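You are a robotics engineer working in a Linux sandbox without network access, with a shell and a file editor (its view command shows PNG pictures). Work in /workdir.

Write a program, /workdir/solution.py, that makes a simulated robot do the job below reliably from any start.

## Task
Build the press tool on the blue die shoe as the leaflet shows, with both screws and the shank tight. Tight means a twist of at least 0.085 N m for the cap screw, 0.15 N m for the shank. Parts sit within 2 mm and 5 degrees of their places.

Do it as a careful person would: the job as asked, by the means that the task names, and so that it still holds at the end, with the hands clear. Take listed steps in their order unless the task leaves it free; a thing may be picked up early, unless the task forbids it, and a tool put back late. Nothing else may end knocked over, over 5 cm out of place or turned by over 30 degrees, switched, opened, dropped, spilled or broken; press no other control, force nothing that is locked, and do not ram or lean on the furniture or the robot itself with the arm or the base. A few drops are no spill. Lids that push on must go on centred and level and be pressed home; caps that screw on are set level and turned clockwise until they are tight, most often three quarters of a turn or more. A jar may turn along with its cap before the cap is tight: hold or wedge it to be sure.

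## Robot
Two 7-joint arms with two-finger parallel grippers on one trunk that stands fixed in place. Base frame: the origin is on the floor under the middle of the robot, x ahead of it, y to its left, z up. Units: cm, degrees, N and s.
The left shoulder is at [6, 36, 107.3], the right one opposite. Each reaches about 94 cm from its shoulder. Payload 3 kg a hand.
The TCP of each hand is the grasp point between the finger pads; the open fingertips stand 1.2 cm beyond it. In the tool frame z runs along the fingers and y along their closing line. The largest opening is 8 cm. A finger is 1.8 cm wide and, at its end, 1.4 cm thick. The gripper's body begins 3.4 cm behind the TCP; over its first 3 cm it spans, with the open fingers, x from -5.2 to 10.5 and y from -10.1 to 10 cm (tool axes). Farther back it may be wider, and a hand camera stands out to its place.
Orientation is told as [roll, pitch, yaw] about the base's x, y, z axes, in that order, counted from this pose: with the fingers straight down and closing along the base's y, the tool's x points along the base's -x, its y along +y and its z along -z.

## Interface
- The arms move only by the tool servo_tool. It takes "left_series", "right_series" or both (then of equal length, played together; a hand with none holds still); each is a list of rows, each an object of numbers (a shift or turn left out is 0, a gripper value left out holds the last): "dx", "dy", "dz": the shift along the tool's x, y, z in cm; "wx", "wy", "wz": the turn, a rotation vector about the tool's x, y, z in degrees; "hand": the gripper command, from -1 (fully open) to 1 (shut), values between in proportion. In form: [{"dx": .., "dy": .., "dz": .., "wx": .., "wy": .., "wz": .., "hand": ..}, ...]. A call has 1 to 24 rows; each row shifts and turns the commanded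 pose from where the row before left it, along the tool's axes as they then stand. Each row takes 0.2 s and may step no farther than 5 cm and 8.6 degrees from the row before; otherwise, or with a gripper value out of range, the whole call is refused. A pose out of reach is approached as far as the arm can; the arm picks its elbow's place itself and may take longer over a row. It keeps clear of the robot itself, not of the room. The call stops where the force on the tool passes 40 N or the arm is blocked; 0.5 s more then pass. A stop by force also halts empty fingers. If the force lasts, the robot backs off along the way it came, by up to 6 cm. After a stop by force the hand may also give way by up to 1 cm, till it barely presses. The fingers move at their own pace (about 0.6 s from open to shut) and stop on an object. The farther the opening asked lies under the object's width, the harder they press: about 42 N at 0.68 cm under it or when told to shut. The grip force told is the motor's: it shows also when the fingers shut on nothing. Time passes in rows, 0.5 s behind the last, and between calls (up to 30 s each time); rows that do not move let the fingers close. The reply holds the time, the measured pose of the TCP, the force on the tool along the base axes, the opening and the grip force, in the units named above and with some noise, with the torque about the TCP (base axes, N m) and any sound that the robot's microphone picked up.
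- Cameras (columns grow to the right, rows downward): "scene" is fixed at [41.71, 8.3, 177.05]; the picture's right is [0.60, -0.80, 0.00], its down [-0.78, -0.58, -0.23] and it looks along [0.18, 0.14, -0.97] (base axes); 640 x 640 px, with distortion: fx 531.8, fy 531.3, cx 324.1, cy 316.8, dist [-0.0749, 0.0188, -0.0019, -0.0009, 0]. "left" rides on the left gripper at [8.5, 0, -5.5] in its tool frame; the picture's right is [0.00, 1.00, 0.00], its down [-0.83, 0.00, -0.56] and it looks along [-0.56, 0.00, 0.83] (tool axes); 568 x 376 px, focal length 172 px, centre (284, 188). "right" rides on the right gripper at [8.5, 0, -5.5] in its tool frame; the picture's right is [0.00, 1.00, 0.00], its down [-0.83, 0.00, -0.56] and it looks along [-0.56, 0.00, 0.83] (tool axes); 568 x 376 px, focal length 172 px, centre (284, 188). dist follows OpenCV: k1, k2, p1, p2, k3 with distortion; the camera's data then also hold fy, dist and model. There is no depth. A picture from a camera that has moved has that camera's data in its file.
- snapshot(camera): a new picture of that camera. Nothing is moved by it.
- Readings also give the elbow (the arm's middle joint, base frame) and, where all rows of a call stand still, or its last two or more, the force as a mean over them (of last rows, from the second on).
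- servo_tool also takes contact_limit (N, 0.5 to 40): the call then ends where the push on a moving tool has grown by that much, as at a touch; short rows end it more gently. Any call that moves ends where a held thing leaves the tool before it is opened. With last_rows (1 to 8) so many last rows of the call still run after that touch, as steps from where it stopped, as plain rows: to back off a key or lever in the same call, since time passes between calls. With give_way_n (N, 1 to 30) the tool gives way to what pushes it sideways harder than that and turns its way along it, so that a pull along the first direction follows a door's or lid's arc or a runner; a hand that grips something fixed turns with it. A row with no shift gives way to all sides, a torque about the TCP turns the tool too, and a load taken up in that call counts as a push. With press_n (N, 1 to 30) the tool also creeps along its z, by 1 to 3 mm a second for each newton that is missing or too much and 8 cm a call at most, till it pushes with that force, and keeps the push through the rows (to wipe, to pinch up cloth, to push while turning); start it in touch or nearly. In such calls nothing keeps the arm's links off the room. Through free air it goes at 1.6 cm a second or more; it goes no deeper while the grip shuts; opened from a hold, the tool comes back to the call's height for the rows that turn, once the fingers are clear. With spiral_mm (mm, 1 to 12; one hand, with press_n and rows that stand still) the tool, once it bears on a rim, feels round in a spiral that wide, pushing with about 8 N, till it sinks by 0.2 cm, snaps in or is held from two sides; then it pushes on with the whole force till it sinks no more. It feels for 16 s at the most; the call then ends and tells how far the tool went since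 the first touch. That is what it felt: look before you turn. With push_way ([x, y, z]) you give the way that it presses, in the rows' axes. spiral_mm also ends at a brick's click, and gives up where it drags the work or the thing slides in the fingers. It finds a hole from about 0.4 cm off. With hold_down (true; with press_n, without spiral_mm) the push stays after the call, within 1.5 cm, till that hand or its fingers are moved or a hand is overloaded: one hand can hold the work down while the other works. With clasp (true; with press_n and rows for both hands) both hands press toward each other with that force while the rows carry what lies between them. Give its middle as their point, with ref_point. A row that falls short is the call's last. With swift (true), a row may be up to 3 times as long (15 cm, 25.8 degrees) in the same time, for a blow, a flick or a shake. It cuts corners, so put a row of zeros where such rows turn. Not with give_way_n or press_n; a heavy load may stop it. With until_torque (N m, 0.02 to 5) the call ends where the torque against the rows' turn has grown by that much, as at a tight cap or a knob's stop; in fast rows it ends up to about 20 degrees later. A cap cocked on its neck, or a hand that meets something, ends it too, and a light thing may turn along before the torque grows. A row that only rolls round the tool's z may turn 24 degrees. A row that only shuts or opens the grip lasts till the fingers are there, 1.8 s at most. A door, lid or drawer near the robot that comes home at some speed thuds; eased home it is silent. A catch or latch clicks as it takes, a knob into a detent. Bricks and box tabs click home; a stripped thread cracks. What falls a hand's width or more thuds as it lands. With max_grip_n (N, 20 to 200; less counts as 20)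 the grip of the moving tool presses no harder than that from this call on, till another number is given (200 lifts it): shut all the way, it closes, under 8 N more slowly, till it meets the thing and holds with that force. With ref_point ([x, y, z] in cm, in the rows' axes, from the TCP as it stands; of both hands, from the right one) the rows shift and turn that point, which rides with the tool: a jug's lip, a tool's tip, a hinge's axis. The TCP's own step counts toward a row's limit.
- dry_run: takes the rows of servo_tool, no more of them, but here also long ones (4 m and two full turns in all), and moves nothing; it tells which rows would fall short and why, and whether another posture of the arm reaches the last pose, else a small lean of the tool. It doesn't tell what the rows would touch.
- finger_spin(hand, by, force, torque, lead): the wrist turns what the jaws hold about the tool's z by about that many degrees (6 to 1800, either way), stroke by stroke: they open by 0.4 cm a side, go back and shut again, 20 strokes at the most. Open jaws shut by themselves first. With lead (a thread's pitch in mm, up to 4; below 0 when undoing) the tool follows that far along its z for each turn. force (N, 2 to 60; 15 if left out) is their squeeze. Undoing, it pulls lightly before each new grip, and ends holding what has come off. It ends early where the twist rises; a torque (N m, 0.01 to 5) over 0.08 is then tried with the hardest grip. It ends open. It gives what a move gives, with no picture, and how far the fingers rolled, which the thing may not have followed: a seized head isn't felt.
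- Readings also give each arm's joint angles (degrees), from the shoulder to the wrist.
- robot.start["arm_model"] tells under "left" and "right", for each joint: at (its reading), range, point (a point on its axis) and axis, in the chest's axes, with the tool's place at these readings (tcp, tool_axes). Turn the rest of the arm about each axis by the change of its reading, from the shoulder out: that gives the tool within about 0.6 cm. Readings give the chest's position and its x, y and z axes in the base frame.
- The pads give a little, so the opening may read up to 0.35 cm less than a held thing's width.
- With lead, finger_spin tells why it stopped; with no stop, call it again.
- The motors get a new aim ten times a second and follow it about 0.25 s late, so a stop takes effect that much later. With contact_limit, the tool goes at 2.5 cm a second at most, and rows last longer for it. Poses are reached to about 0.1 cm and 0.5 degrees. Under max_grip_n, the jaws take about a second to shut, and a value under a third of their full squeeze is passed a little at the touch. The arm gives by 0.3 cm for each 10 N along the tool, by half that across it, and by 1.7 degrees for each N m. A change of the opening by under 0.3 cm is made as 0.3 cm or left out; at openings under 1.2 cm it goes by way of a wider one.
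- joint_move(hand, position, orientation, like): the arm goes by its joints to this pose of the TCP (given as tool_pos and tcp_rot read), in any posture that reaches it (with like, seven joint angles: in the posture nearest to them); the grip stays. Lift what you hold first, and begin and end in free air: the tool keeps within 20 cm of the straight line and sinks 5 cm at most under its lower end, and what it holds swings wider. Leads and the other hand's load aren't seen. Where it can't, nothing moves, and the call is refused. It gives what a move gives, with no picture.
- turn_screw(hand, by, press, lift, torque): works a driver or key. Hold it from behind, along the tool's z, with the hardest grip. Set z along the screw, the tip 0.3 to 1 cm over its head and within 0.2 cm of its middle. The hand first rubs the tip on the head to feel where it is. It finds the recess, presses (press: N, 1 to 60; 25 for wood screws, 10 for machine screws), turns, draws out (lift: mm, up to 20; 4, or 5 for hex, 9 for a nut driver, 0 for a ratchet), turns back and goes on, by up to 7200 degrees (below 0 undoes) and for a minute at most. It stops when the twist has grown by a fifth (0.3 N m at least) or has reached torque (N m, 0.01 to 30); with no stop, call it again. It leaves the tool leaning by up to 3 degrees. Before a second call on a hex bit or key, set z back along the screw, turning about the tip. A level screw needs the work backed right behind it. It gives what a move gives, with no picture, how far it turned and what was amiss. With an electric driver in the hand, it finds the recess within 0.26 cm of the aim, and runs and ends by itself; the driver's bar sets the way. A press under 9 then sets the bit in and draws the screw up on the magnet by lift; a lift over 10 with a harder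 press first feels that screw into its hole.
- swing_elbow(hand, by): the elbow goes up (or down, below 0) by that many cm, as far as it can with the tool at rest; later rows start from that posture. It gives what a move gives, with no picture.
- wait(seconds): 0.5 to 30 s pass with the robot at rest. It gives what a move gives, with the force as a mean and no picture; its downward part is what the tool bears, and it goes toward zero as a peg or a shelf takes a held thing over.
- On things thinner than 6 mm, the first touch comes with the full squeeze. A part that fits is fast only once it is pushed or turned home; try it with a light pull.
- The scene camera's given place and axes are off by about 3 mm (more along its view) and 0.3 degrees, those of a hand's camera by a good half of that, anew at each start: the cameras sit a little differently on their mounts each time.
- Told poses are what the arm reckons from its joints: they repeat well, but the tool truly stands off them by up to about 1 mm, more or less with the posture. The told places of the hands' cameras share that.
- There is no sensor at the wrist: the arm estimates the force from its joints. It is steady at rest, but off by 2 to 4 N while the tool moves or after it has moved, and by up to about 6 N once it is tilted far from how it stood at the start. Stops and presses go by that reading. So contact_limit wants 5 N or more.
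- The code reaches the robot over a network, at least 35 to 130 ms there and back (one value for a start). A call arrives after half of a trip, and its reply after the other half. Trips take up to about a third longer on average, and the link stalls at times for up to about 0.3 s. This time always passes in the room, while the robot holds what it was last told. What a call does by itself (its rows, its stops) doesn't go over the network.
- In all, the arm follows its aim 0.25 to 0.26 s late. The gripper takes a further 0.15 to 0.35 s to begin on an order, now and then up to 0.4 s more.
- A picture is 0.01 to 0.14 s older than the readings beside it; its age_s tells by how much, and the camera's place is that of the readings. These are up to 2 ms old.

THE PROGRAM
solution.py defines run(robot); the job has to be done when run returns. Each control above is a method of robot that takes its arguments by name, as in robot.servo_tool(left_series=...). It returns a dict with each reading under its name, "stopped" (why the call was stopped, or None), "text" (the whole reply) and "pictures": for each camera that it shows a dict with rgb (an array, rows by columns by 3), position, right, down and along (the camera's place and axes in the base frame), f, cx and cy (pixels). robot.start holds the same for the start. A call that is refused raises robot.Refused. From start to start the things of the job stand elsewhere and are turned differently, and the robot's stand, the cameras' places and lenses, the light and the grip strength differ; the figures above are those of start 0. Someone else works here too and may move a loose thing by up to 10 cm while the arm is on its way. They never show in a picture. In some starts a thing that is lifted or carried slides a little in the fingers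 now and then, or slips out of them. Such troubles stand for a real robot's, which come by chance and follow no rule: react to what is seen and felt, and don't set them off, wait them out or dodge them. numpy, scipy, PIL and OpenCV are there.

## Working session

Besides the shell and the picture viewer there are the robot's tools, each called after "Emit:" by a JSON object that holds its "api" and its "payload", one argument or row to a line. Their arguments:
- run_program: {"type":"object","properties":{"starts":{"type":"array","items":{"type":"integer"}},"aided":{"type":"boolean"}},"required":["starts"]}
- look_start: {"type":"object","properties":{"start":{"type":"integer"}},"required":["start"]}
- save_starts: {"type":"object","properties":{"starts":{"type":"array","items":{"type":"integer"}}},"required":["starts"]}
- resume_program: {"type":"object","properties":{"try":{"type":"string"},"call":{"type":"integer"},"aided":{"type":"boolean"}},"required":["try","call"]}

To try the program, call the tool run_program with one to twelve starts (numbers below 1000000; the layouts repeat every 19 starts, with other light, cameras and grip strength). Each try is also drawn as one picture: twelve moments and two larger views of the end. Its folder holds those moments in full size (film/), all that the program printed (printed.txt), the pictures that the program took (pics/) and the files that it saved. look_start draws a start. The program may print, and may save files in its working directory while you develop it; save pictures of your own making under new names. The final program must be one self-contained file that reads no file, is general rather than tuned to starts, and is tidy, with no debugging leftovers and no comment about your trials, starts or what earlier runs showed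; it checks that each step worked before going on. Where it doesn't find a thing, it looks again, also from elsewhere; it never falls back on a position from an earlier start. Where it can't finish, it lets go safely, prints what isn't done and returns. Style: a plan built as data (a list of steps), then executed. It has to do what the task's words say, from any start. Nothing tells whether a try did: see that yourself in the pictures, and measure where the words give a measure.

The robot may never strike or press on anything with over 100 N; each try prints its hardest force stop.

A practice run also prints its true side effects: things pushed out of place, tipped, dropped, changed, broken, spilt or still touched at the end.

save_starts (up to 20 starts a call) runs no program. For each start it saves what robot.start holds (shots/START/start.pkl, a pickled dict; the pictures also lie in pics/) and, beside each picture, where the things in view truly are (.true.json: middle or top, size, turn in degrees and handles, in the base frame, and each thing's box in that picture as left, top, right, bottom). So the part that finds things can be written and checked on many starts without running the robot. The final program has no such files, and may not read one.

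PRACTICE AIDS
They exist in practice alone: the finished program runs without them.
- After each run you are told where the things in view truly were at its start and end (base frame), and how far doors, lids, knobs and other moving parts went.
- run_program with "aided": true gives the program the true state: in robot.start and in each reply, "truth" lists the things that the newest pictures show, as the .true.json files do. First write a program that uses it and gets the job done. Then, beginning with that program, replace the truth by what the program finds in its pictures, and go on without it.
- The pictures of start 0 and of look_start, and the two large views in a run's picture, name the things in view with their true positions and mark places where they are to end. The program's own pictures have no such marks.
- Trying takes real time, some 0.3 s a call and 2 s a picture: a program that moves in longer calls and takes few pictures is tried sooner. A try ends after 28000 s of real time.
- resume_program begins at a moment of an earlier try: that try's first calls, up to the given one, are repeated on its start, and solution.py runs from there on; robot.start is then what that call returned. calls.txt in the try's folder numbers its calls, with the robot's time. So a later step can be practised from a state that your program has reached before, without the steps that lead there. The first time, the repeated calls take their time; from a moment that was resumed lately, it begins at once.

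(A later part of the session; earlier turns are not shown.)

```bash
cd /workdir && ls src dev bak && wc -l src/* && cat src/a_head.py src/b_parts.py
```

```text
bak:
src_020

dev:
base0.py
build.sh
cal.py
drops.py
ed.py
edge.py
exp1.py
exp2.py
exp_drop.py
geo.py
lay.py
lg.sh
mini.py
mont.py
refit.py
show.py
sol.py
t_locate.py
wrap.py

src:
a_head.py
b_parts.py
c_vision.py
d_locate.py
e_arm.py
f_bench.py
g_handling.py
h_screws.py
i_plan.py
   48 src/a_head.py
  217 src/b_parts.py
  312 src/c_vision.py
  153 src/d_locate.py
  194 src/e_arm.py
  305 src/f_bench.py
  249 src/g_handling.py
   95 src/h_screws.py
   43 src/i_plan.py
 1616 total
"""Builds the press tool on the blue die shoe. Lengths are in cm, angles in degrees."""
from dataclasses import dataclass, field
from itertools import chain, product

import cv2
import numpy as np
from scipy.optimize import least_squares
from scipy.spatial import KDTree
from scipy.spatial.transform import Rotation

UP = np.array([0.0, 0.0, 1.0])
FINGERS_DOWN = np.diag([-1.0, 1.0, -1.0])
TABLE = 74.0


class Trouble(Exception):
    """A step did not go as it should."""


def unit(v):
    v = np.asarray(v, float)
    return v / np.maximum(np.linalg.norm(v, axis=-1, keepdims=True), 1e-9)


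def wrap(angle, period=360.0):
    return (angle + period / 2) % period - period / 2


def turn(vector):
    return cv2.Rodrigues(np.radians(np.asarray(vector, float)))[0]


def turn_of(matrix):
    return Rotation.from_matrix(matrix).as_rotvec(degrees=True)


def heading(yaw):
    return np.array([np.cos(np.radians(yaw)), np.sin(np.radians(yaw)), 0.0])


def bearing(v):
    return float(np.degrees(np.arctan2(v[1], v[0])))


def tool_axes(yaw, lean=0.0):
    """Fingers down, turned by yaw; a lean over 0 tips the hand toward its camera's side."""
    return turn([0, 0, yaw]) @ turn([0, -lean, 0]) @ FINGERS_DOWN


# ------------------------------------------------------------------------------------- the parts

@dataclass(frozen=True)
class Kind:
    """A shape with its origin in the middle of its foot: a box, or a stack of cylinders."""
    name: str
    colour: str
    height: float
    box: tuple = ()      # length, width
    drums: tuple = ()    # (from z, to z, radius) each
    rings: tuple = ()    # (x, radius) of each circle that shows on the top face
    grip: float = 0.0    # height of the TCP over the foot when it is carried
    step: int = 10       # the turn after which it can be taken or set down alike

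    @property
    def width(self):
        return self.box[1] if self.box else 2 * self.drums[-1][2]

    @property
    def turns(self):
        return range(0, 360, 180 if self.box else self.step)

    @property
    def reversible(self):
        return len(self.drums) == 1

    @property
    def stands(self):
        """Whether it stands safely on the bare bench."""
        return len(self.drums) < 2 and self.height < 2 * self.width


def pairs(*rings):
    return tuple((side * x, radius) for x, radius in rings for side in (-1, 1))


PILLAR_X, PUNCH_X, SCREW_X = 6.2, 1.5, 3.7
SHOE = Kind("die shoe", "blue", 2.4, box=(17, 8), rings=pairs((PILLAR_X, 0.7), (PUNCH_X, 1.01)))
LUG = Kind("shoe's lug", "blue", 0.9, box=(2.2, 4))
BOLT = Kind("shoe's bolt", "grey", 0.55, drums=((0, 0.55, 0.58),))
BLOCK = Kind("tool block", "white", 2.6, box=(19, 9))
STAND = Kind("driver stand", "white", 4.0, box=(6, 6), rings=((0, 0.42),))
DRIVER = Kind("hex driver", "orange", 12.6, drums=((0, 7, 0.25), (7, 12.1, 1.43)), rings=((0, 1.07),),
              grip=10.4, step=45)
PILLAR = Kind("guide pillar", "grey", 9.0, drums=((0, 9, 0.7),), rings=((0, 0.55),), grip=7.4)
BUSH = Kind("die bush", "brass", 2.2, drums=((0, 2.2, 1.0),), rings=((0, 0.36),), grip=2.2)
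SPRING = Kind("die spring", "red", 3.0, drums=((0, 3, 1.13),), rings=((0, 0.8),), grip=2.5)
PUNCH = Kind("punch", "grey", 5.5, drums=((0, 4.7, 0.3), (4.7, 5.5, 0.6)), grip=5.75)
SCREW = Kind("cap screw", "grey", 3.1, drums=((0, 2.5, 0.3), (2.5, 3.1, 0.5)), rings=((0, 0.28),), grip=3.4)
SHANK = Kind("shank", "grey", 3.9, drums=((0, 0.9, 0.5), (0.9, 3.9, 1.25)), rings=((0, 1.1),), grip=3.2)
STRIPPER = Kind("stripper plate", "grey", 0.8, box=(15.2, 4), grip=0.8,
                rings=pairs((PILLAR_X, 0.78), (PUNCH_X, 0.38)))
PUNCH_PLATE = Kind("punch plate", "grey", 1.2, box=(15.2, 4), grip=0.9,
                   rings=pairs((PILLAR_X, 0.78), (PUNCH_X, 0.38), (SCREW_X, 0.34)))
BRIDGE = Kind("clamp bridge", "yellow", 1.8, box=(9.6, 3.6), grip=1.7,
              rings=pairs((SCREW_X, 0.36)) + ((0, 0.53),))
SHOE_FIXINGS = [(kind, (side * 9.6, 0, z)) for kind, z in ((LUG, 0), (BOLT, LUG.height)) for side in (-1, 1)]
BLOCK_PLACES = [(PILLAR, (-7.5, 2.4, 0.8)), (PILLAR, (-7.5, -2.4, 0.8)),
                (PUNCH, (-3, 2.4, 0.55)), (PUNCH, (-3, -2.4, 0.55)),
                (SCREW, (1, 2.4, 1.2)), (SCREW, (1, -2.4, 1.2)), (SHANK, (6, 0, 1.7))]


@dataclass(eq=False)
class Pose:
    pos: np.ndarray
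    axes: np.ndarray = field(default_factory=lambda: np.eye(3))

    def __matmul__(self, other):
        return Pose(self.out(other.pos), self.axes @ other.axes)

    def inverse(self):
        return Pose(-self.pos @ self.axes, self.axes.T)

    def out(self, points):
        return np.asarray(points, float) @ self.axes.T + self.pos

    def into(self, points):
        return (np.asarray(points, float) - self.pos) @ self.axes

    def shifted(self, by):
        return Pose(self.pos + by, self.axes)

    @property
    def yaw(self):
        return bearing(self.axes[:, 0])

    @property
    def tilt(self):
        return float(np.degrees(np.arccos(np.clip(self.axes[2, 2], -1, 1))))


def upright(x, y, z, yaw=0.0):
    return Pose(np.array([x, y, z], float), turn([0, 0, yaw]))


DRIVER_IN_STAND = upright(0, 0, 0.55, 22.5)


@dataclass(eq=False)
class Thing:
    kind: Kind
    pose: Pose
    built: bool = False
    holder: "Thing" = None
    doubt: float = 1.0    # how far it may be from pose

    @property
    def middle(self):
        return self.pose.out(self.kind.height / 2 * UP)

    @property
    def top(self):
        return self.pose.out(skin(self.kind))[:, 2].max()

    def contains(self, points):
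        local = self.pose.into(points)
        if self.kind.box:
            return (np.abs(local - self.kind.height / 2 * UP) < np.array([*self.kind.box, self.kind.height]) / 2).all(1)
        return np.any([(local[:, 2] > low) & (local[:, 2] < high) & (np.hypot(*local[:, :2].T) < radius)
                       for low, high, radius in self.kind.drums], 0)

    def hides(self, points, eye, margin=0.15):
        """Which of the points lie in or behind it, as seen from eye."""
        near = self.pose.into(points)
        rays = self.pose.into(eye) - near + 1e-9

        def between(axis, low, high):
            return np.sort(np.clip((np.array([[low], [high]]) - near[:, axis]) / rays[:, axis], 0, 1), 0)

        if self.kind.box:
            spans = [between(axis, -size / 2 - margin, size / 2 + margin) for axis, size in enumerate(self.kind.box)]
            enter, leave = np.stack(spans + [between(2, 0, self.kind.height)], 1)
            return enter.max(0) < leave.min(0)
        hidden = np.zeros(len(near), bool)
        nearest = -(near[:, :2] * rays[:, :2]).sum(1) / (rays[:, :2] ** 2).sum(1)
        for low, high, radius in self.kind.drums:
            enter, leave = between(2, low, high)
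            passes = near + np.clip(nearest, enter, leave)[:, None] * rays
            hidden |= (enter < leave) & (np.hypot(*passes[:, :2].T) < radius + margin)
        return hidden


def arc(centre, radius, count, start=0.0, span=2 * np.pi):
    angle = start + span * (np.arange(count) + 0.5) / count
    cos, sin = np.cos(angle), np.sin(angle)
    return np.asarray(centre) + radius * np.c_[cos, sin, 0 * cos], np.c_[-sin, cos, 0 * cos]


def line(a, b, count):
    a, b = np.asarray(a, float), np.asarray(b, float)
    return a + (b - a) * (np.arange(count)[:, None] + 0.5) / count, np.tile(unit(b - a), (count, 1))


def joined(pieces):
    return np.vstack([piece[0] for piece in pieces]), np.vstack([piece[1] for piece in pieces])


def outline(kind, eye):
    """Points and tangents of the edges that show from eye, all in the part's frame."""
    top = kind.height
    pieces = [arc((x, 0, top), radius, 12) for x, radius in kind.rings if eye[2] > top]
    if kind.box:
        corners = np.array([[-1, -1], [1, -1], [1, 1], [-1, 1]]) * kind.box / 2
        for a, b in zip(corners, np.roll(corners, -1, 0)):
            count = int(10 + np.linalg.norm(b - a))
            pieces.append(line((*a, top), (*b, top), count))
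            if (eye[:2] - a) @ unit(a + b) > 0.1 * abs(eye[2]):
                pieces.append(line((*a, 0), (*b, 0), count // 2))
        return joined(pieces)
    toward, far = np.arctan2(eye[1], eye[0]), max(np.hypot(*eye[:2]), 1e-6)
    for low, high, radius in kind.drums:
        half = np.arccos(min(radius / far, 1.0))
        for angle in (toward - half, toward + half) if half else ():
            x, y = radius * np.cos(angle), radius * np.sin(angle)
            pieces.append(line((x, y, low + 0.1), (x, y, high - 0.1), int(3 + 2.5 * (high - low))))
        for z, faces_eye in [(low + 0.08, eye[2] < low)] + [(top - 0.08, eye[2] > top)] * (high == top):
            if faces_eye:
                pieces.append(arc((0, 0, z), radius, 14, toward + half, 2 * (np.pi - half)))
            elif half:
                pieces.append(arc((0, 0, z), radius, 8, toward - half, 2 * half))
    points, tangents = joined(pieces)
    shows = ~Thing(kind, upright(0, 0, 0)).hides(points, eye, -0.05)
    return points[shows], tangents[shows]


def core(kind):
    """Points spread through the inside of a part."""
    if kind.box:
        return np.array([(x * kind.box[0], y * kind.box[1], kind.height / 2)
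                         for x in (-0.45, -0.17, 0.17, 0.45) for y in (-0.33, 0.33)])
    low = kind.drums[-1][0] if kind is DRIVER else 0
    return np.linspace(low + 0.3, kind.height - 0.3, 6)[:, None] * UP


def skin(kind):
    """Points all over a part's top and sides, for keeping clear of it."""
    if kind.box:
        axes = [np.linspace(-size / 2, size / 2, int(size) + 2) for size in kind.box]
        return np.stack(np.meshgrid(*axes, [0, kind.height]), -1).reshape(-1, 3)
    return np.vstack([arc((0, 0, z), radius, 10)[0] for low, high, radius in kind.drums
                      for z in np.linspace(low, high, int(high - low) + 2)])



def resting(kind, spot, yaw, tilt=0.0):
    """The pose of a part whose middle is over the spot and whose lowest point is level with it."""
    axes = turn([0, 0, yaw]) @ turn([0, tilt, 0])
    lowest = 0 if kind.box else min(z * axes[2, 2] - radius * abs(axes[2, 0])
                                    for low, high, radius in kind.drums for z in (low, high))
    return Pose(np.r_[spot[:2] - kind.height / 2 * axes[:2, 2], spot[2] - lowest], axes)


def lying_tilt(kind):
    """How far from upright a round part comes to lie: on its head and its tip, or on a long drum."""
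    (_, _, thin), (low, high, thick) = kind.drums[0], kind.drums[-1]
    return 90 - (np.degrees(np.arctan2(thick - thin, low)) if high - low < 1 else 0)
```

```bash
cd /workdir && cat src/c_vision.py src/d_locate.py
```

```text
# ---------------------------------------------------------------------------------------- seeing

# The edges of a finger that its camera sees: two ends (tool frame, y from the pad's face), number of points.
FINGER_EDGES = [((0.87, 0.927, 0.7), (0.87, 0.927, -0.45), 10), ((0.87, 1.44, 0.7), (0.87, 1.44, -0.45), 10),
                ((0.885, 0.98, 0.925), (0.885, 1.32, 0.925), 4), ((0.885, 0.2, 0.895), (0.885, 0.8, 0.895), 6),
                ((0.904, 1.696, -0.83), (0.995, 2.438, -2.092), 10), ((1.03, 2.527, -2.55), (1.03, 2.527, -3.1), 6),
                ((-0.867, 0.25, -0.58), (-0.867, 0.8, -0.58), 6)]


def finger_boxes(opening):
    """The fingers as (lowest corner, highest corner) in the tool frame."""
    half = opening / 2
    boxes = [((-0.9, half, -0.7), (0.9, half + 1.45, 1.2)), ((-1.0, half + 0.8, -1.6), (1.0, half + 2.2, -0.7)),
             ((-1.1, half + 1.1, -3.5), (1.1, half + 2.65, -1.6))]
    return boxes + [((a[0], -b[1], a[2]), (b[0], -a[1], b[2])) for a, b in boxes]


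def box_points(low, high, spacing=99.0):
    axes = [np.linspace(a, b, 2 + int((b - a) / spacing)) for a, b in zip(low, high)]
    return np.stack(np.meshgrid(*axes), -1).reshape(-1, 3)


def finger_outline(opening):
    return joined([line(*[(x, side * (opening / 2 + y), z) for x, y, z in (a, b)], count)
                   for a, b, count in FINGER_EDGES for side in (-1, 1)])


def sample(image, pixels, how=cv2.INTER_LINEAR):
    if not pixels.size:
        return np.zeros(pixels.shape[:-1] + image.shape[2:], image.dtype)
    rows = np.clip(pixels, -99, 9999).astype(np.float32).reshape(-1, pixels.shape[-2], 2)
    values = [cv2.remap(image, rows[begin:begin + 30000], None, how) for begin in range(0, len(rows), 30000)]
    return np.concatenate(values).reshape(pixels.shape[:-1] + image.shape[2:])


class View:
    """A picture with its camera. A hand's picture also knows the tool's pose and opening."""

    def __init__(self, picture, hand=None):
        self.rgb = np.asarray(picture["rgb"])[..., :3].astype(np.float32)
        u, _, v = np.linalg.svd(np.array([picture[k] for k in ("right", "down", "along")], float).T)
        self.camera = self.told = Pose(np.array(picture["position"], float), u @ v)
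        self.focal = np.array([picture["f"], picture.get("fy", picture["f"])], float)
        self.centre = np.array([picture["cx"], picture["cy"]], float) - 0.5
        self.dist = np.array(picture.get("dist", np.zeros(5)), float)
        self.hsv = cv2.cvtColor(cv2.GaussianBlur(self.rgb, (0, 0), 0.7) / 255, cv2.COLOR_RGB2HSV)
        self.free = np.zeros(self.rgb.shape[:2], np.uint8)
        self.free[3:-3, 3:-3] = 1
        if hand:
            self.tool, self.opening = hand.pose, hand.opening
            self.told = self.tool @ hand.camera_in_tool
            self.remount(hand.mount)
            for low, high in finger_boxes(self.opening) + [((-2, -30, -9), (2, 30, -3.7))]:
                self.cover(self.tool.out(box_points(low, high)))

    def remount(self, mount):
        self.camera = self.told @ Pose(mount[:3], turn(mount[3:]))

    def cover(self, points, mask=None):
        """Leaves what lies behind the hull of these points out of a mask, or out of all measuring."""
        mask = self.free if mask is None else mask
        hull = cv2.convexHull(np.round(self.project(points)).astype(np.int32))
        cv2.fillConvexPoly(mask, hull, 0)
        cv2.polylines(mask, [hull], True, 0, 3)

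    def project(self, points):
        q = self.camera.into(points)
        xy = q[..., :2] / np.maximum(q[..., 2:], 0.3)
        if self.dist.any():
            k1, k2, p1, p2, k3 = self.dist
            x, y = xy[..., 0], xy[..., 1]
            r = np.minimum(x * x + y * y, 2.0)
            gain = 1 + k1 * r + k2 * r ** 2 + k3 * r ** 3
            xy = np.stack([x * gain + 2 * p1 * x * y + p2 * (r + 2 * x * x),
                           y * gain + 2 * p2 * x * y + p1 * (r + 2 * y * y)], -1)
        return xy * self.focal + self.centre

    def at_height(self, pixels, z):
        flat = ((np.asarray(pixels, float) - self.centre) / self.focal).reshape(-1, 1, 2)
        flat = cv2.undistortPoints(flat, np.eye(3), self.dist).reshape(-1, 2)
        rays = np.c_[flat, np.ones(len(flat))] @ self.camera.axes.T
        return self.camera.pos + rays * (z - self.camera.pos[2]) / np.minimum(rays[:, 2:], -1e-3)

    def scale(self, point):
        """Pixels to the cm at a point."""
        return self.focal[0] / max(self.camera.into(point)[2], 1.0)

    def shows(self, points):
        return sample(self.free, self.project(points), cv2.INTER_NEAREST) > 0

    def mask(self, colour):
        hue, sat, value = np.moveaxis(self.hsv, -1, 0)
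        green = (hue > 105) & (hue < 185) & (sat > 0.22)
        light = np.median(value[green]) if green.any() else 0.3
        grey = ~green & (sat < 0.28) & ~((hue > 195) & (hue < 235) & (sat > 0.22))
        rules = {"green": lambda: green,
                 "grey": lambda: grey,
                 "white": lambda: grey & (value > 1.4 * light),
                 "blue": lambda: (hue > 190) & (hue < 240) & (sat > 0.16),
                 "yellow": lambda: (hue > 39) & (hue < 62) & (sat > 0.5),
                 "brass": lambda: (hue > 35) & (hue < 85) & (sat > 0.38),
                 "orange": lambda: (hue > 13) & (hue < 30) & (sat > 0.68),
                 "red": lambda: ((hue < 16) | (hue > 340)) & (sat > 0.38)}
        return (rules[colour]() & (self.free > 0)).astype(np.float32)

    def share(self, colour, points):
        """The share of these points that has the colour, of those that show."""
        seen = points[self.shows(points)]
        return float(sample(self.mask(colour), self.project(seen)).mean()) if len(seen) else 0.0

    def normals(self, points, tangents):
        pixels = self.project(points)
        along = unit(self.project(points + 0.01 * tangents) - pixels)
        return pixels, along, along[:, ::-1] * [-1, 1]

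    def edges(self, points, tangents, reach, masked=True):
        """For each model point the nearest strong edge across it: pixel, normal and weight."""
        pixels, along, across = self.normals(points, tangents)
        steps = np.arange(-reach - 1.5, reach + 1.51, 0.5)
        grid = pixels[:, None] + steps[None, :, None] * across[:, None]
        profile = sum(sample(self.rgb, grid + k * along[:, None], cv2.INTER_CUBIC) for k in (-1, 0, 1)) / 3
        slope = np.linalg.norm(profile[:, 3:] - profile[:, :-3], axis=2)
        steps = (steps[3:] + steps[:-3]) / 2
        peaks = (slope[:, 1:-1] >= slope[:, 2:]) & (slope[:, 1:-1] >= slope[:, :-2])
        best = 1 + np.argmax((slope * np.exp(-0.5 * (steps / reach) ** 2))[:, 1:-1] * peaks, 1)
        a, b, c = (slope[np.arange(len(best)), best + k] for k in (-1, 0, 1))
        good = (b >= a) & (b >= c) & (b > 6) & (self.shows(points) | (not masked))
        offset = good * (steps[best] + 0.25 * (a - c) / np.minimum(a - 2 * b + c, -1e-3))
        return pixels + offset[:, None] * across, across, good * np.minimum(b / 25, 1)


def seen_outline(view, kind, pose, others=()):
    """The part's edges in the base frame, without those that other things hide."""
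    points, tangents = outline(kind, pose.into(view.camera.pos))
    points, shows = pose.out(points), np.ones(len(points), bool)
    for other in others:
        shows &= ~other.hides(points, view.camera.pos)
    return points[shows], tangents[shows] @ pose.axes.T


def edge_score(view, points, tangents, shifts):
    """How well an outline lies on the picture's edges, for each of the shifts."""
    smooth = cv2.GaussianBlur(view.rgb, (0, 0), 0.8)
    pixels = view.project(points[None] + shifts[:, None])
    across = view.normals(points, tangents)[2].astype(np.float32)
    slope = sum(sample(cv2.Sobel(smooth, -1, 1 - k, k, scale=1 / 8), pixels) * across[None, :, k, None]
                for k in (0, 1))
    strength = np.linalg.norm(slope, axis=2)
    shows = sample(view.free, pixels, cv2.INTER_NEAREST)
    return np.where(shows, strength / (strength + 7), 0.25).mean(1)


def search(view, kind, pose, spread, turns=(0,), others=(), frame=None):
    """Lays the part's outline on the picture's edges, by shifts across and turns about the z of frame."""
    frame = frame or Pose(pose.pos)
    steps = np.linspace(-spread, spread, 2 * int(np.clip(spread * view.scale(frame.pos) / 1.2, 2, 16)) + 1)
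    shifts = np.stack(np.meshgrid(steps, steps, [0.0]), -1).reshape(-1, 3) @ frame.axes.T
    found = [(0.0, pose)]
    for angle in turns:
        trial = frame @ upright(0, 0, 0, angle) @ frame.inverse() @ pose
        points, tangents = seen_outline(view, kind, trial, others)
        if len(points) >= 6:
            score = edge_score(view, points, tangents, shifts)
            found.append((score.max(), trial.shifted(shifts[score.argmax()])))
    return max(found, key=lambda entry: entry[0])[1]


def refine(views, kind, pose, slack, start=None, others=(), frame=None):
    """Fits a part's pose to the edges in the views; gives it with the share of edges that agree.

    slack tells how far it may be from pose: three shifts and three turns, along and about the
    axes of frame.
    """
    frame = frame or Pose(pose.out([0, 0, kind.height]))
    slack = np.asarray(slack, float)
    free = slack > 0
    inside = frame.inverse() @ pose

    def posed(x):
        change = np.zeros(6)
        change[free] = x
        return frame @ Pose(change[:3], turn(change[3:])) @ inside

    def misses(x):
        trial = posed(x)
        return np.concatenate([((view.project(trial.out(points)) - pixels) * across).sum(1)
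                               for view, points, pixels, across, _ in found])

    first = frame.inverse() @ (start or pose) @ inside.inverse()
    x = np.r_[first.pos, turn_of(first.axes)][free]
    zoom = max(view.scale(corner) for view in views for corner in pose.out(skin(kind)[[0, -1]])) / 25
    for reach in (6.0, 3.0, 2.0, 1.5)[int(zoom < 1):]:
        found = []
        for view in views:
            points, tangents = seen_outline(view, kind, posed(x), others)
            keep = view.shows(points)
            if keep.sum() >= 6:
                found.append((view, posed(x).into(points[keep]), *view.edges(points[keep], tangents[keep], reach)))
        if not found:
            return pose, 0.0
        weight = np.concatenate([entry[-1] for entry in found])
        for _ in range(4):
            miss = misses(x)
            slopes = np.stack([(misses(x + step) - miss) / 1e-3 for step in 1e-3 * np.eye(len(x))], 1)
            trust = slopes.T * (weight / (1 + (miss / (reach / 4)) ** 2))
            prior = 1 / slack[free] ** 2
            x = x - np.linalg.solve(trust @ slopes + np.diag(prior), trust @ miss + prior * x)
    return posed(x), float(np.mean((np.abs(misses(x)) < 1.0) & (weight > 0.3)))


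class Chart:
    """A grid over the bench, on which pictures are laid as if seen from straight above."""

    def __init__(self, low=(36, -62), high=(112, 72), cell=0.33):
        self.cell = cell
        self.xy = np.stack(np.meshgrid(*[np.arange(a, b, cell) for a, b in zip(low, high)]), -1)

    def points(self, z):
        return np.dstack([self.xy, np.full(self.xy.shape[:2], z)])

    def paint(self, views, colour, z):
        """For each cell, in how many views it has the colour and in how many it shows."""
        pixels = [view.project(self.points(z)) for view in views]
        return (sum(sample(view.mask(colour), at) for view, at in zip(views, pixels)),
                sum(sample(view.free.astype(np.float32), at) for view, at in zip(views, pixels)))

    def matches(self, image, pattern, size, yaws, apart, most):
        """The best places and turns for pattern(x, y), a function that gives weights."""
        steps = np.arange(-int(size / self.cell), int(size / self.cell) + 1) * self.cell
        x, y = np.meshgrid(steps, steps)
        scores = np.array([cv2.filter2D(image, -1, pattern(x * c + y * s, y * c - x * s).astype(np.float32),
                                        borderType=cv2.BORDER_CONSTANT) for c, s, _ in map(heading, yaws)])
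        best = scores.max(0)
        for _ in range(most):
            cell = np.unravel_index(best.argmax(), best.shape)
            yield float(best[cell]), upright(*self.xy[cell], TABLE, yaws[scores[:, cell[0], cell[1]].argmax()])
            best[np.linalg.norm(self.xy - self.xy[cell], axis=-1) < apart] = -1


def find_boxes(views, kind, foot, chart, most=3):
    """Poses of level box-shaped parts of this kind with their foot at that height, best first."""
    def pattern(x, y):
        beyond = np.maximum(np.abs(x) - kind.box[0] / 2, np.abs(y) - kind.box[1] / 2)
        inner, rim = beyond < 0, (beyond > 0.3) & (beyond < 2)
        return inner / inner.sum() - rim / rim.sum()

    coloured, shown = chart.paint(views, kind.colour, foot + kind.height)
    found = []
    for match, pose in chart.matches(coloured / np.maximum(shown, 1), pattern, kind.box[0] / 2 + 4,
                                     np.arange(-180, 0, 5), kind.box[1], most):
        if match > 0.4:
            pose = pose.shifted((foot - TABLE) * UP)
            body = pose.out(skin(kind))
            view = max(views, key=lambda v: v.shows(body).mean() ** 3 / np.linalg.norm(v.camera.pos - pose.pos))
            pose = search(view, kind, pose, 1.3, np.arange(-6, 7, 1.5))
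            pose, support = refine([view], kind, pose, (1, 1, 0.3, 0, 0, 5))
            if support > 0.5:
                found.append((match + support, Pose(np.r_[pose.pos[:2], foot], pose.axes)))
    return [pose for _, pose in sorted(found, key=lambda entry: -entry[0])]


def find_blobs(views, kind):
    """Where patches of a small part's colour and size put its foot on the bench, surest first."""
    low, high, radius = kind.drums[-1]
    votes = []
    for view in views:
        mask = cv2.morphologyEx(view.mask(kind.colour).astype(np.uint8), cv2.MORPH_CLOSE, np.ones((3, 3)))
        count, labels, stats, middles = cv2.connectedComponentsWithStats(mask)
        green = view.mask("green")
        for label in range(1, count):
            area = stats[label, cv2.CC_STAT_AREA]
            spot = view.at_height(middles[label], TABLE + 0.4 * low + 0.6 * high)[0]
            size = area * unit(view.camera.into(spot))[2] / view.scale(spot) ** 2 / (2 * radius * (high - low))
            if area > 8 and 0.25 < size < 1.9 and 36 < spot[0] < 104 and abs(spot[1]) < 66:
                away = cv2.distanceTransform((labels != label).astype(np.uint8), cv2.DIST_L2, 3)
                on_bench = green[(away > 2) & (away < 3 + 0.8 * view.scale(spot))].mean()
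                steepness = unit(view.camera.pos - spot)[2]
                votes.append((spot[:2], (on_bench + 0.02) * min(size, 1) * steepness ** 2))
    found = []
    while votes:
        lead = max(votes, key=lambda vote: vote[1])[0]
        spots, weights = zip(*[vote for vote in votes if np.linalg.norm(vote[0] - lead) < 1.8])
        votes = [vote for vote in votes if np.linalg.norm(vote[0] - lead) >= 1.8]
        found.append((sum(weights), upright(*np.average(spots, 0, weights), TABLE)))
    return [pose for weight, pose in sorted(found, key=lambda entry: -entry[0]) if weight > 0.15]


LEAFLET_WIDTH, LEAFLET_SLOPE = 42.0, np.array([0.0, 14.0, 26.6])


def find_leaflets(views, chart):
    """The middle of the lower edge of each leaflet; its y points to where the leaflet leans."""
    def pattern(x, y):
        sheet = (np.abs(x) < LEAFLET_WIDTH / 2) & (y > 0) & (y < 2)
        rim = (np.abs(x) < LEAFLET_WIDTH / 2 + 4) & (y > -2) & (y < 2) & ~sheet
        return rim / rim.sum() - sheet / sheet.sum()

    green, shown = chart.paint(views, "green", TABLE)
    found = []
    for match, pose in chart.matches(np.minimum(green, 1), pattern, 26, np.arange(-135, -44, 2), 25, 4):
        beside = pose.out([(side * (LEAFLET_WIDTH / 2 + 3), y, 0) for side in (-1, 1) for y in (1, 2, 3)])
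        sheet = pose.out([(x, 2, 0) for x in range(-18, 19, 3)])
        if match > 0.7 and max(view.share("green", beside) - view.share("green", sheet) for view in views) > 0.6:
            found.append(pose)
    return found


def leaflet_skin(pose):
    return pose.out([LEAFLET_SLOPE * up + [x, 0, 0] for up in np.linspace(0, 1, 16)
                     for x in np.linspace(-LEAFLET_WIDTH / 2, LEAFLET_WIDTH / 2, 22)])



# ------------------------------------------------------------- finding a part that has gone astray

class Evidence:
    """What speaks for a part of one kind in a picture: its colour, and edges of no known thing."""

    def __init__(self, view, kind, others):
        self.view, self.kind, self.others = view, kind, others
        unexplained = view.free.copy()
        for other in others:
            if other.kind.box:
                points, tangents = seen_outline(view, other.kind, other.pose)
                dashes = view.project(np.stack([points - 0.35 * tangents, points + 0.35 * tangents], 1))
                cv2.polylines(unexplained, np.round(dashes[view.shows(points)]).astype(np.int32), False, 0, 3)
            elif view.shows(other.pose.out(skin(other.kind))).any():
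                view.cover(other.pose.out(skin(other.kind)), unexplained)
        smooth = cv2.GaussianBlur(view.rgb, (0, 0), 0.7)
        dx, dy = (cv2.Sobel(smooth, -1, 1 - k, k, scale=1 / 8) for k in (0, 1))
        xx, xy, yy = (dx * dx).sum(2), (dx * dy).sum(2), (dy * dy).sum(2)
        self.field = np.dstack([yy - xx, -2 * xy]) * (unexplained / (xx + yy + 25))[..., None]
        self.colour = view.mask(kind.colour)

    def rate(self, middles, axes, blur, thinning):
        """A score for each pose, given by the part's middle and its axes."""
        view, kind = self.view, self.kind
        field = cv2.GaussianBlur(self.field, (0, 0), blur) * (1 + blur / 2)
        eyes = unit(view.camera.pos - middles)
        rise = np.round(np.degrees(np.arcsin((eyes * axes[:, :, 2]).sum(1).clip(-1, 1))) / 15) * 15
        if kind.box:
            rise[:] = 90
        else:
            side = unit(np.cross(axes[:, :, 2], eyes))
            axes = np.stack([np.cross(side, axes[:, :, 2]), side, axes[:, :, 2]], 2)
        middle, scores = kind.height / 2 * UP, np.zeros(len(middles))
        for angle in np.unique(rise):
            def pixels(points):
                return view.project(middles[group, None] + (points - middle) @ axes[group].transpose(0, 2, 1))

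            group = rise == angle
            points, tangents = (part[::thinning] for part in outline(kind, middle + 20 * heading(angle)[[0, 2, 1]]))
            at = pixels(points)
            x, y = np.moveaxis(unit(pixels(points + 0.05 * tangents) - at), -1, 0)
            edges = (sample(field, at) * np.dstack([x * x - y * y, 2 * x * y])).sum(2).mean(1)
            scores[group] = edges + 0.3 * sample(self.colour, pixels(core(kind))).mean(1)
        return scores

    def rate_closely(self, pose):
        """The edge strength along each bit of the part's outline that shows."""
        points, tangents = seen_outline(self.view, self.kind, pose, self.others)
        at, along, _ = self.view.normals(points, tangents)
        x, y = along.T
        return (sample(self.field, at) * np.c_[x * x - y * y, 2 * x * y]).sum(1)[self.view.shows(points)]


def has_room(kind, middles, axes, others):
    """Which of the poses keep a part out of the bench and out of other things."""
    points = (middles[:, None] + (core(kind) - kind.height / 2 * UP) @ axes.transpose(0, 2, 1)).reshape(-1, 3)
    blocked = points[:, 2] < TABLE
    for other in others:
        blocked |= other.contains(points)
    return ~blocked.reshape(len(middles), -1).any(1)


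def likely_poses(evidences, kind, near, spread, top, others, count=5):
    """Scatters poses about a point and lets them climb to where they suit the pictures best."""
    def rate(middles, axes, blur, thinning):
        return sum(evidence.rate(middles, axes, blur, thinning) for evidence in evidences) * has_room(
            kind, middles, axes, others)

    dice = np.random.default_rng(0)
    low = TABLE + min(kind.height, kind.width) / 2 - 0.3
    middles = dice.uniform([*(near[:2] - spread), low], [*(near[:2] + spread), top], (1000000, 3))
    chance = 0.15 + np.exp((low - middles[:, 2]) / 2.5)
    for evidence in evidences:
        pixels = evidence.view.project(middles).reshape(1000, -1, 2)
        busy = cv2.dilate(np.linalg.norm(evidence.field, axis=2), None,
                          iterations=int(2 + kind.width / 2 * evidence.view.scale(near)))
        chance *= sample(np.where(evidence.view.free, 0.02 + evidence.colour * busy, 0.15).astype(np.float32) - 0.15,
                         pixels).ravel() + 0.15
    middles = middles[dice.choice(len(middles), 40000, p=chance / chance.sum())]
    tips = dice.choice([0] if kind.box else [0, 180, 90, 90, 90, 90, 90, 90, 70, 110, 50, 130], len(middles))
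    axes = Rotation.from_euler("yz", np.c_[tips, dice.uniform(0, 360, len(tips))], degrees=True).as_matrix()
    scores = rate(middles, axes, 2.0, 3)
    for keep, tries, size, rounds in ((800, 8, 0.4, 3), (150, 16, 0.25, 5), (30, 40, 0.12, 6)):
        best = np.argsort(-scores)
        cells = np.round(np.c_[middles, 2 * axes[:, :, 0 if kind.box else 2]][best])
        best = best[np.sort(np.unique(cells, axis=0, return_index=True)[1])][:keep]
        middles, axes = middles[best], axes[best]
        for _ in range(rounds):
            steps = dice.normal(0, size, (len(best), tries, 6)) * np.linspace(0, 1.5, tries)[:, None]
            swings = Rotation.from_rotvec(steps[..., 3:].reshape(-1, 3) / max(kind.height, *kind.box, 3) * 2)
            middles = (middles[:, None] + steps[..., :3]).reshape(-1, 3)
            axes = swings.as_matrix() @ np.repeat(axes, tries, 0)
            scores = rate(middles, axes, 4 * size, 1 + int(size / 0.2))
            winners = scores.reshape(-1, tries).argmax(1) + tries * np.arange(len(best))
            middles, axes, scores = middles[winners], axes[winners], scores[winners]
    poses = []
    for _ in range(count):
        best = scores.argmax()
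        poses.append(Pose(middles[best] - kind.height / 2 * axes[best, :, 2], axes[best]))
        scores[np.linalg.norm(np.c_[middles - middles[best], axes[:, :, 2] - axes[best, :, 2]], axis=1) < 0.8] = -9
    return poses


def come_to_rest(kind, pose, others):
    """The poses like this one in which the part would rest on the level face under it."""
    middle = pose.out(kind.height / 2 * UP)
    floor = max([other.top for other in others if other.kind.box and other.top < middle[2]
                 and other.contains(np.array([[*middle[:2], other.middle[2]]]))[0]], default=TABLE)
    spot = np.r_[middle[:2], floor]
    if kind.box:
        poses = [resting(kind, spot, pose.yaw)]
    elif abs(pose.tilt - 90) < 45:
        poses = [resting(kind, spot, bearing(way * pose.axes[:, 2]), lying_tilt(kind)) for way in (1, -1)]
    else:
        poses = [resting(kind, spot, 0, tilt) for tilt in (0, 180)]
    return poses[:1] if kind.reversible else poses


def locate(views, kind, near, spread, others, guesses=()):
    """The poses, however turned, that the views may show a part in, with their scores, best first."""
    others = [other for other in others if np.abs(other.pose.pos - near)[:2].max() < spread + 14]
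    evidences = [Evidence(view, kind, others) for view in views]
    top = max([other.top for other in others if other.built or other.kind.box] + [TABLE + 1.5])
    free = [refine(views, kind, pose, (0.3, 0.3, 0.3, 4, 4, 4), others=others)[0] for pose in
            likely_poses(evidences, kind, near, spread, top + max(kind.height, kind.width) / 2 + 0.3, others)]
    supported = [rest for pose in free for rest in come_to_rest(kind, pose, others)]
    supported += [guess for guess in guesses if np.abs(guess.pos - near)[:2].max() < spread]
    supported = [refine(views, kind, pose, (0.2, 0.2, 0, 0, 0, 5 * bool(kind.box or pose.tilt)), others=others)[0]
                 for pose in supported]
    found = []
    for pose in free + supported:
        strengths = np.concatenate([evidence.rate_closely(pose) for evidence in evidences])
        colour = np.mean([view.share(kind.colour, pose.out(core(kind))) for view in views])
        found.append((strengths.sum() / (len(strengths) + 15) + 0.3 * colour + 0.08 * (pose in supported), pose))
    return sorted(found, key=lambda entry: -entry[0])


def find_slide(views, kind, held):
    """A part's pose in the tool frame if the views show plainly that it is no longer at held, else None."""
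    along = np.arange(-2.4, 2.5, 0.15) if kind.box else np.arange(-0.6, 0.7, 0.15)
    dx, dz, swing = (grid.ravel() for grid in np.meshgrid(along, np.arange(-1.05, 2.2, 0.15), np.arange(-24, 25, 2)))
    swings = Rotation.from_rotvec(np.outer(swing, [0, 1, 0]), degrees=True).as_matrix()
    middles = swings @ held.out(kind.height / 2 * UP) + np.c_[dx, 0 * dx, dz]
    axes = swings @ held.axes
    scores = np.min([Evidence(view, kind, ()).rate(view.tool.out(middles), view.tool.axes @ axes, 1.0, 2)
                     for view in views], 0)
    change = np.linalg.norm([dx, dz, swing / 8], axis=0)
    best = np.argmax(scores - 0.02 * change)
    if scores[best] < scores[change < 0.3].max() + 0.1:
        return None
    return Pose(middles[best] - kind.height / 2 * axes[best, :, 2], axes[best])
```

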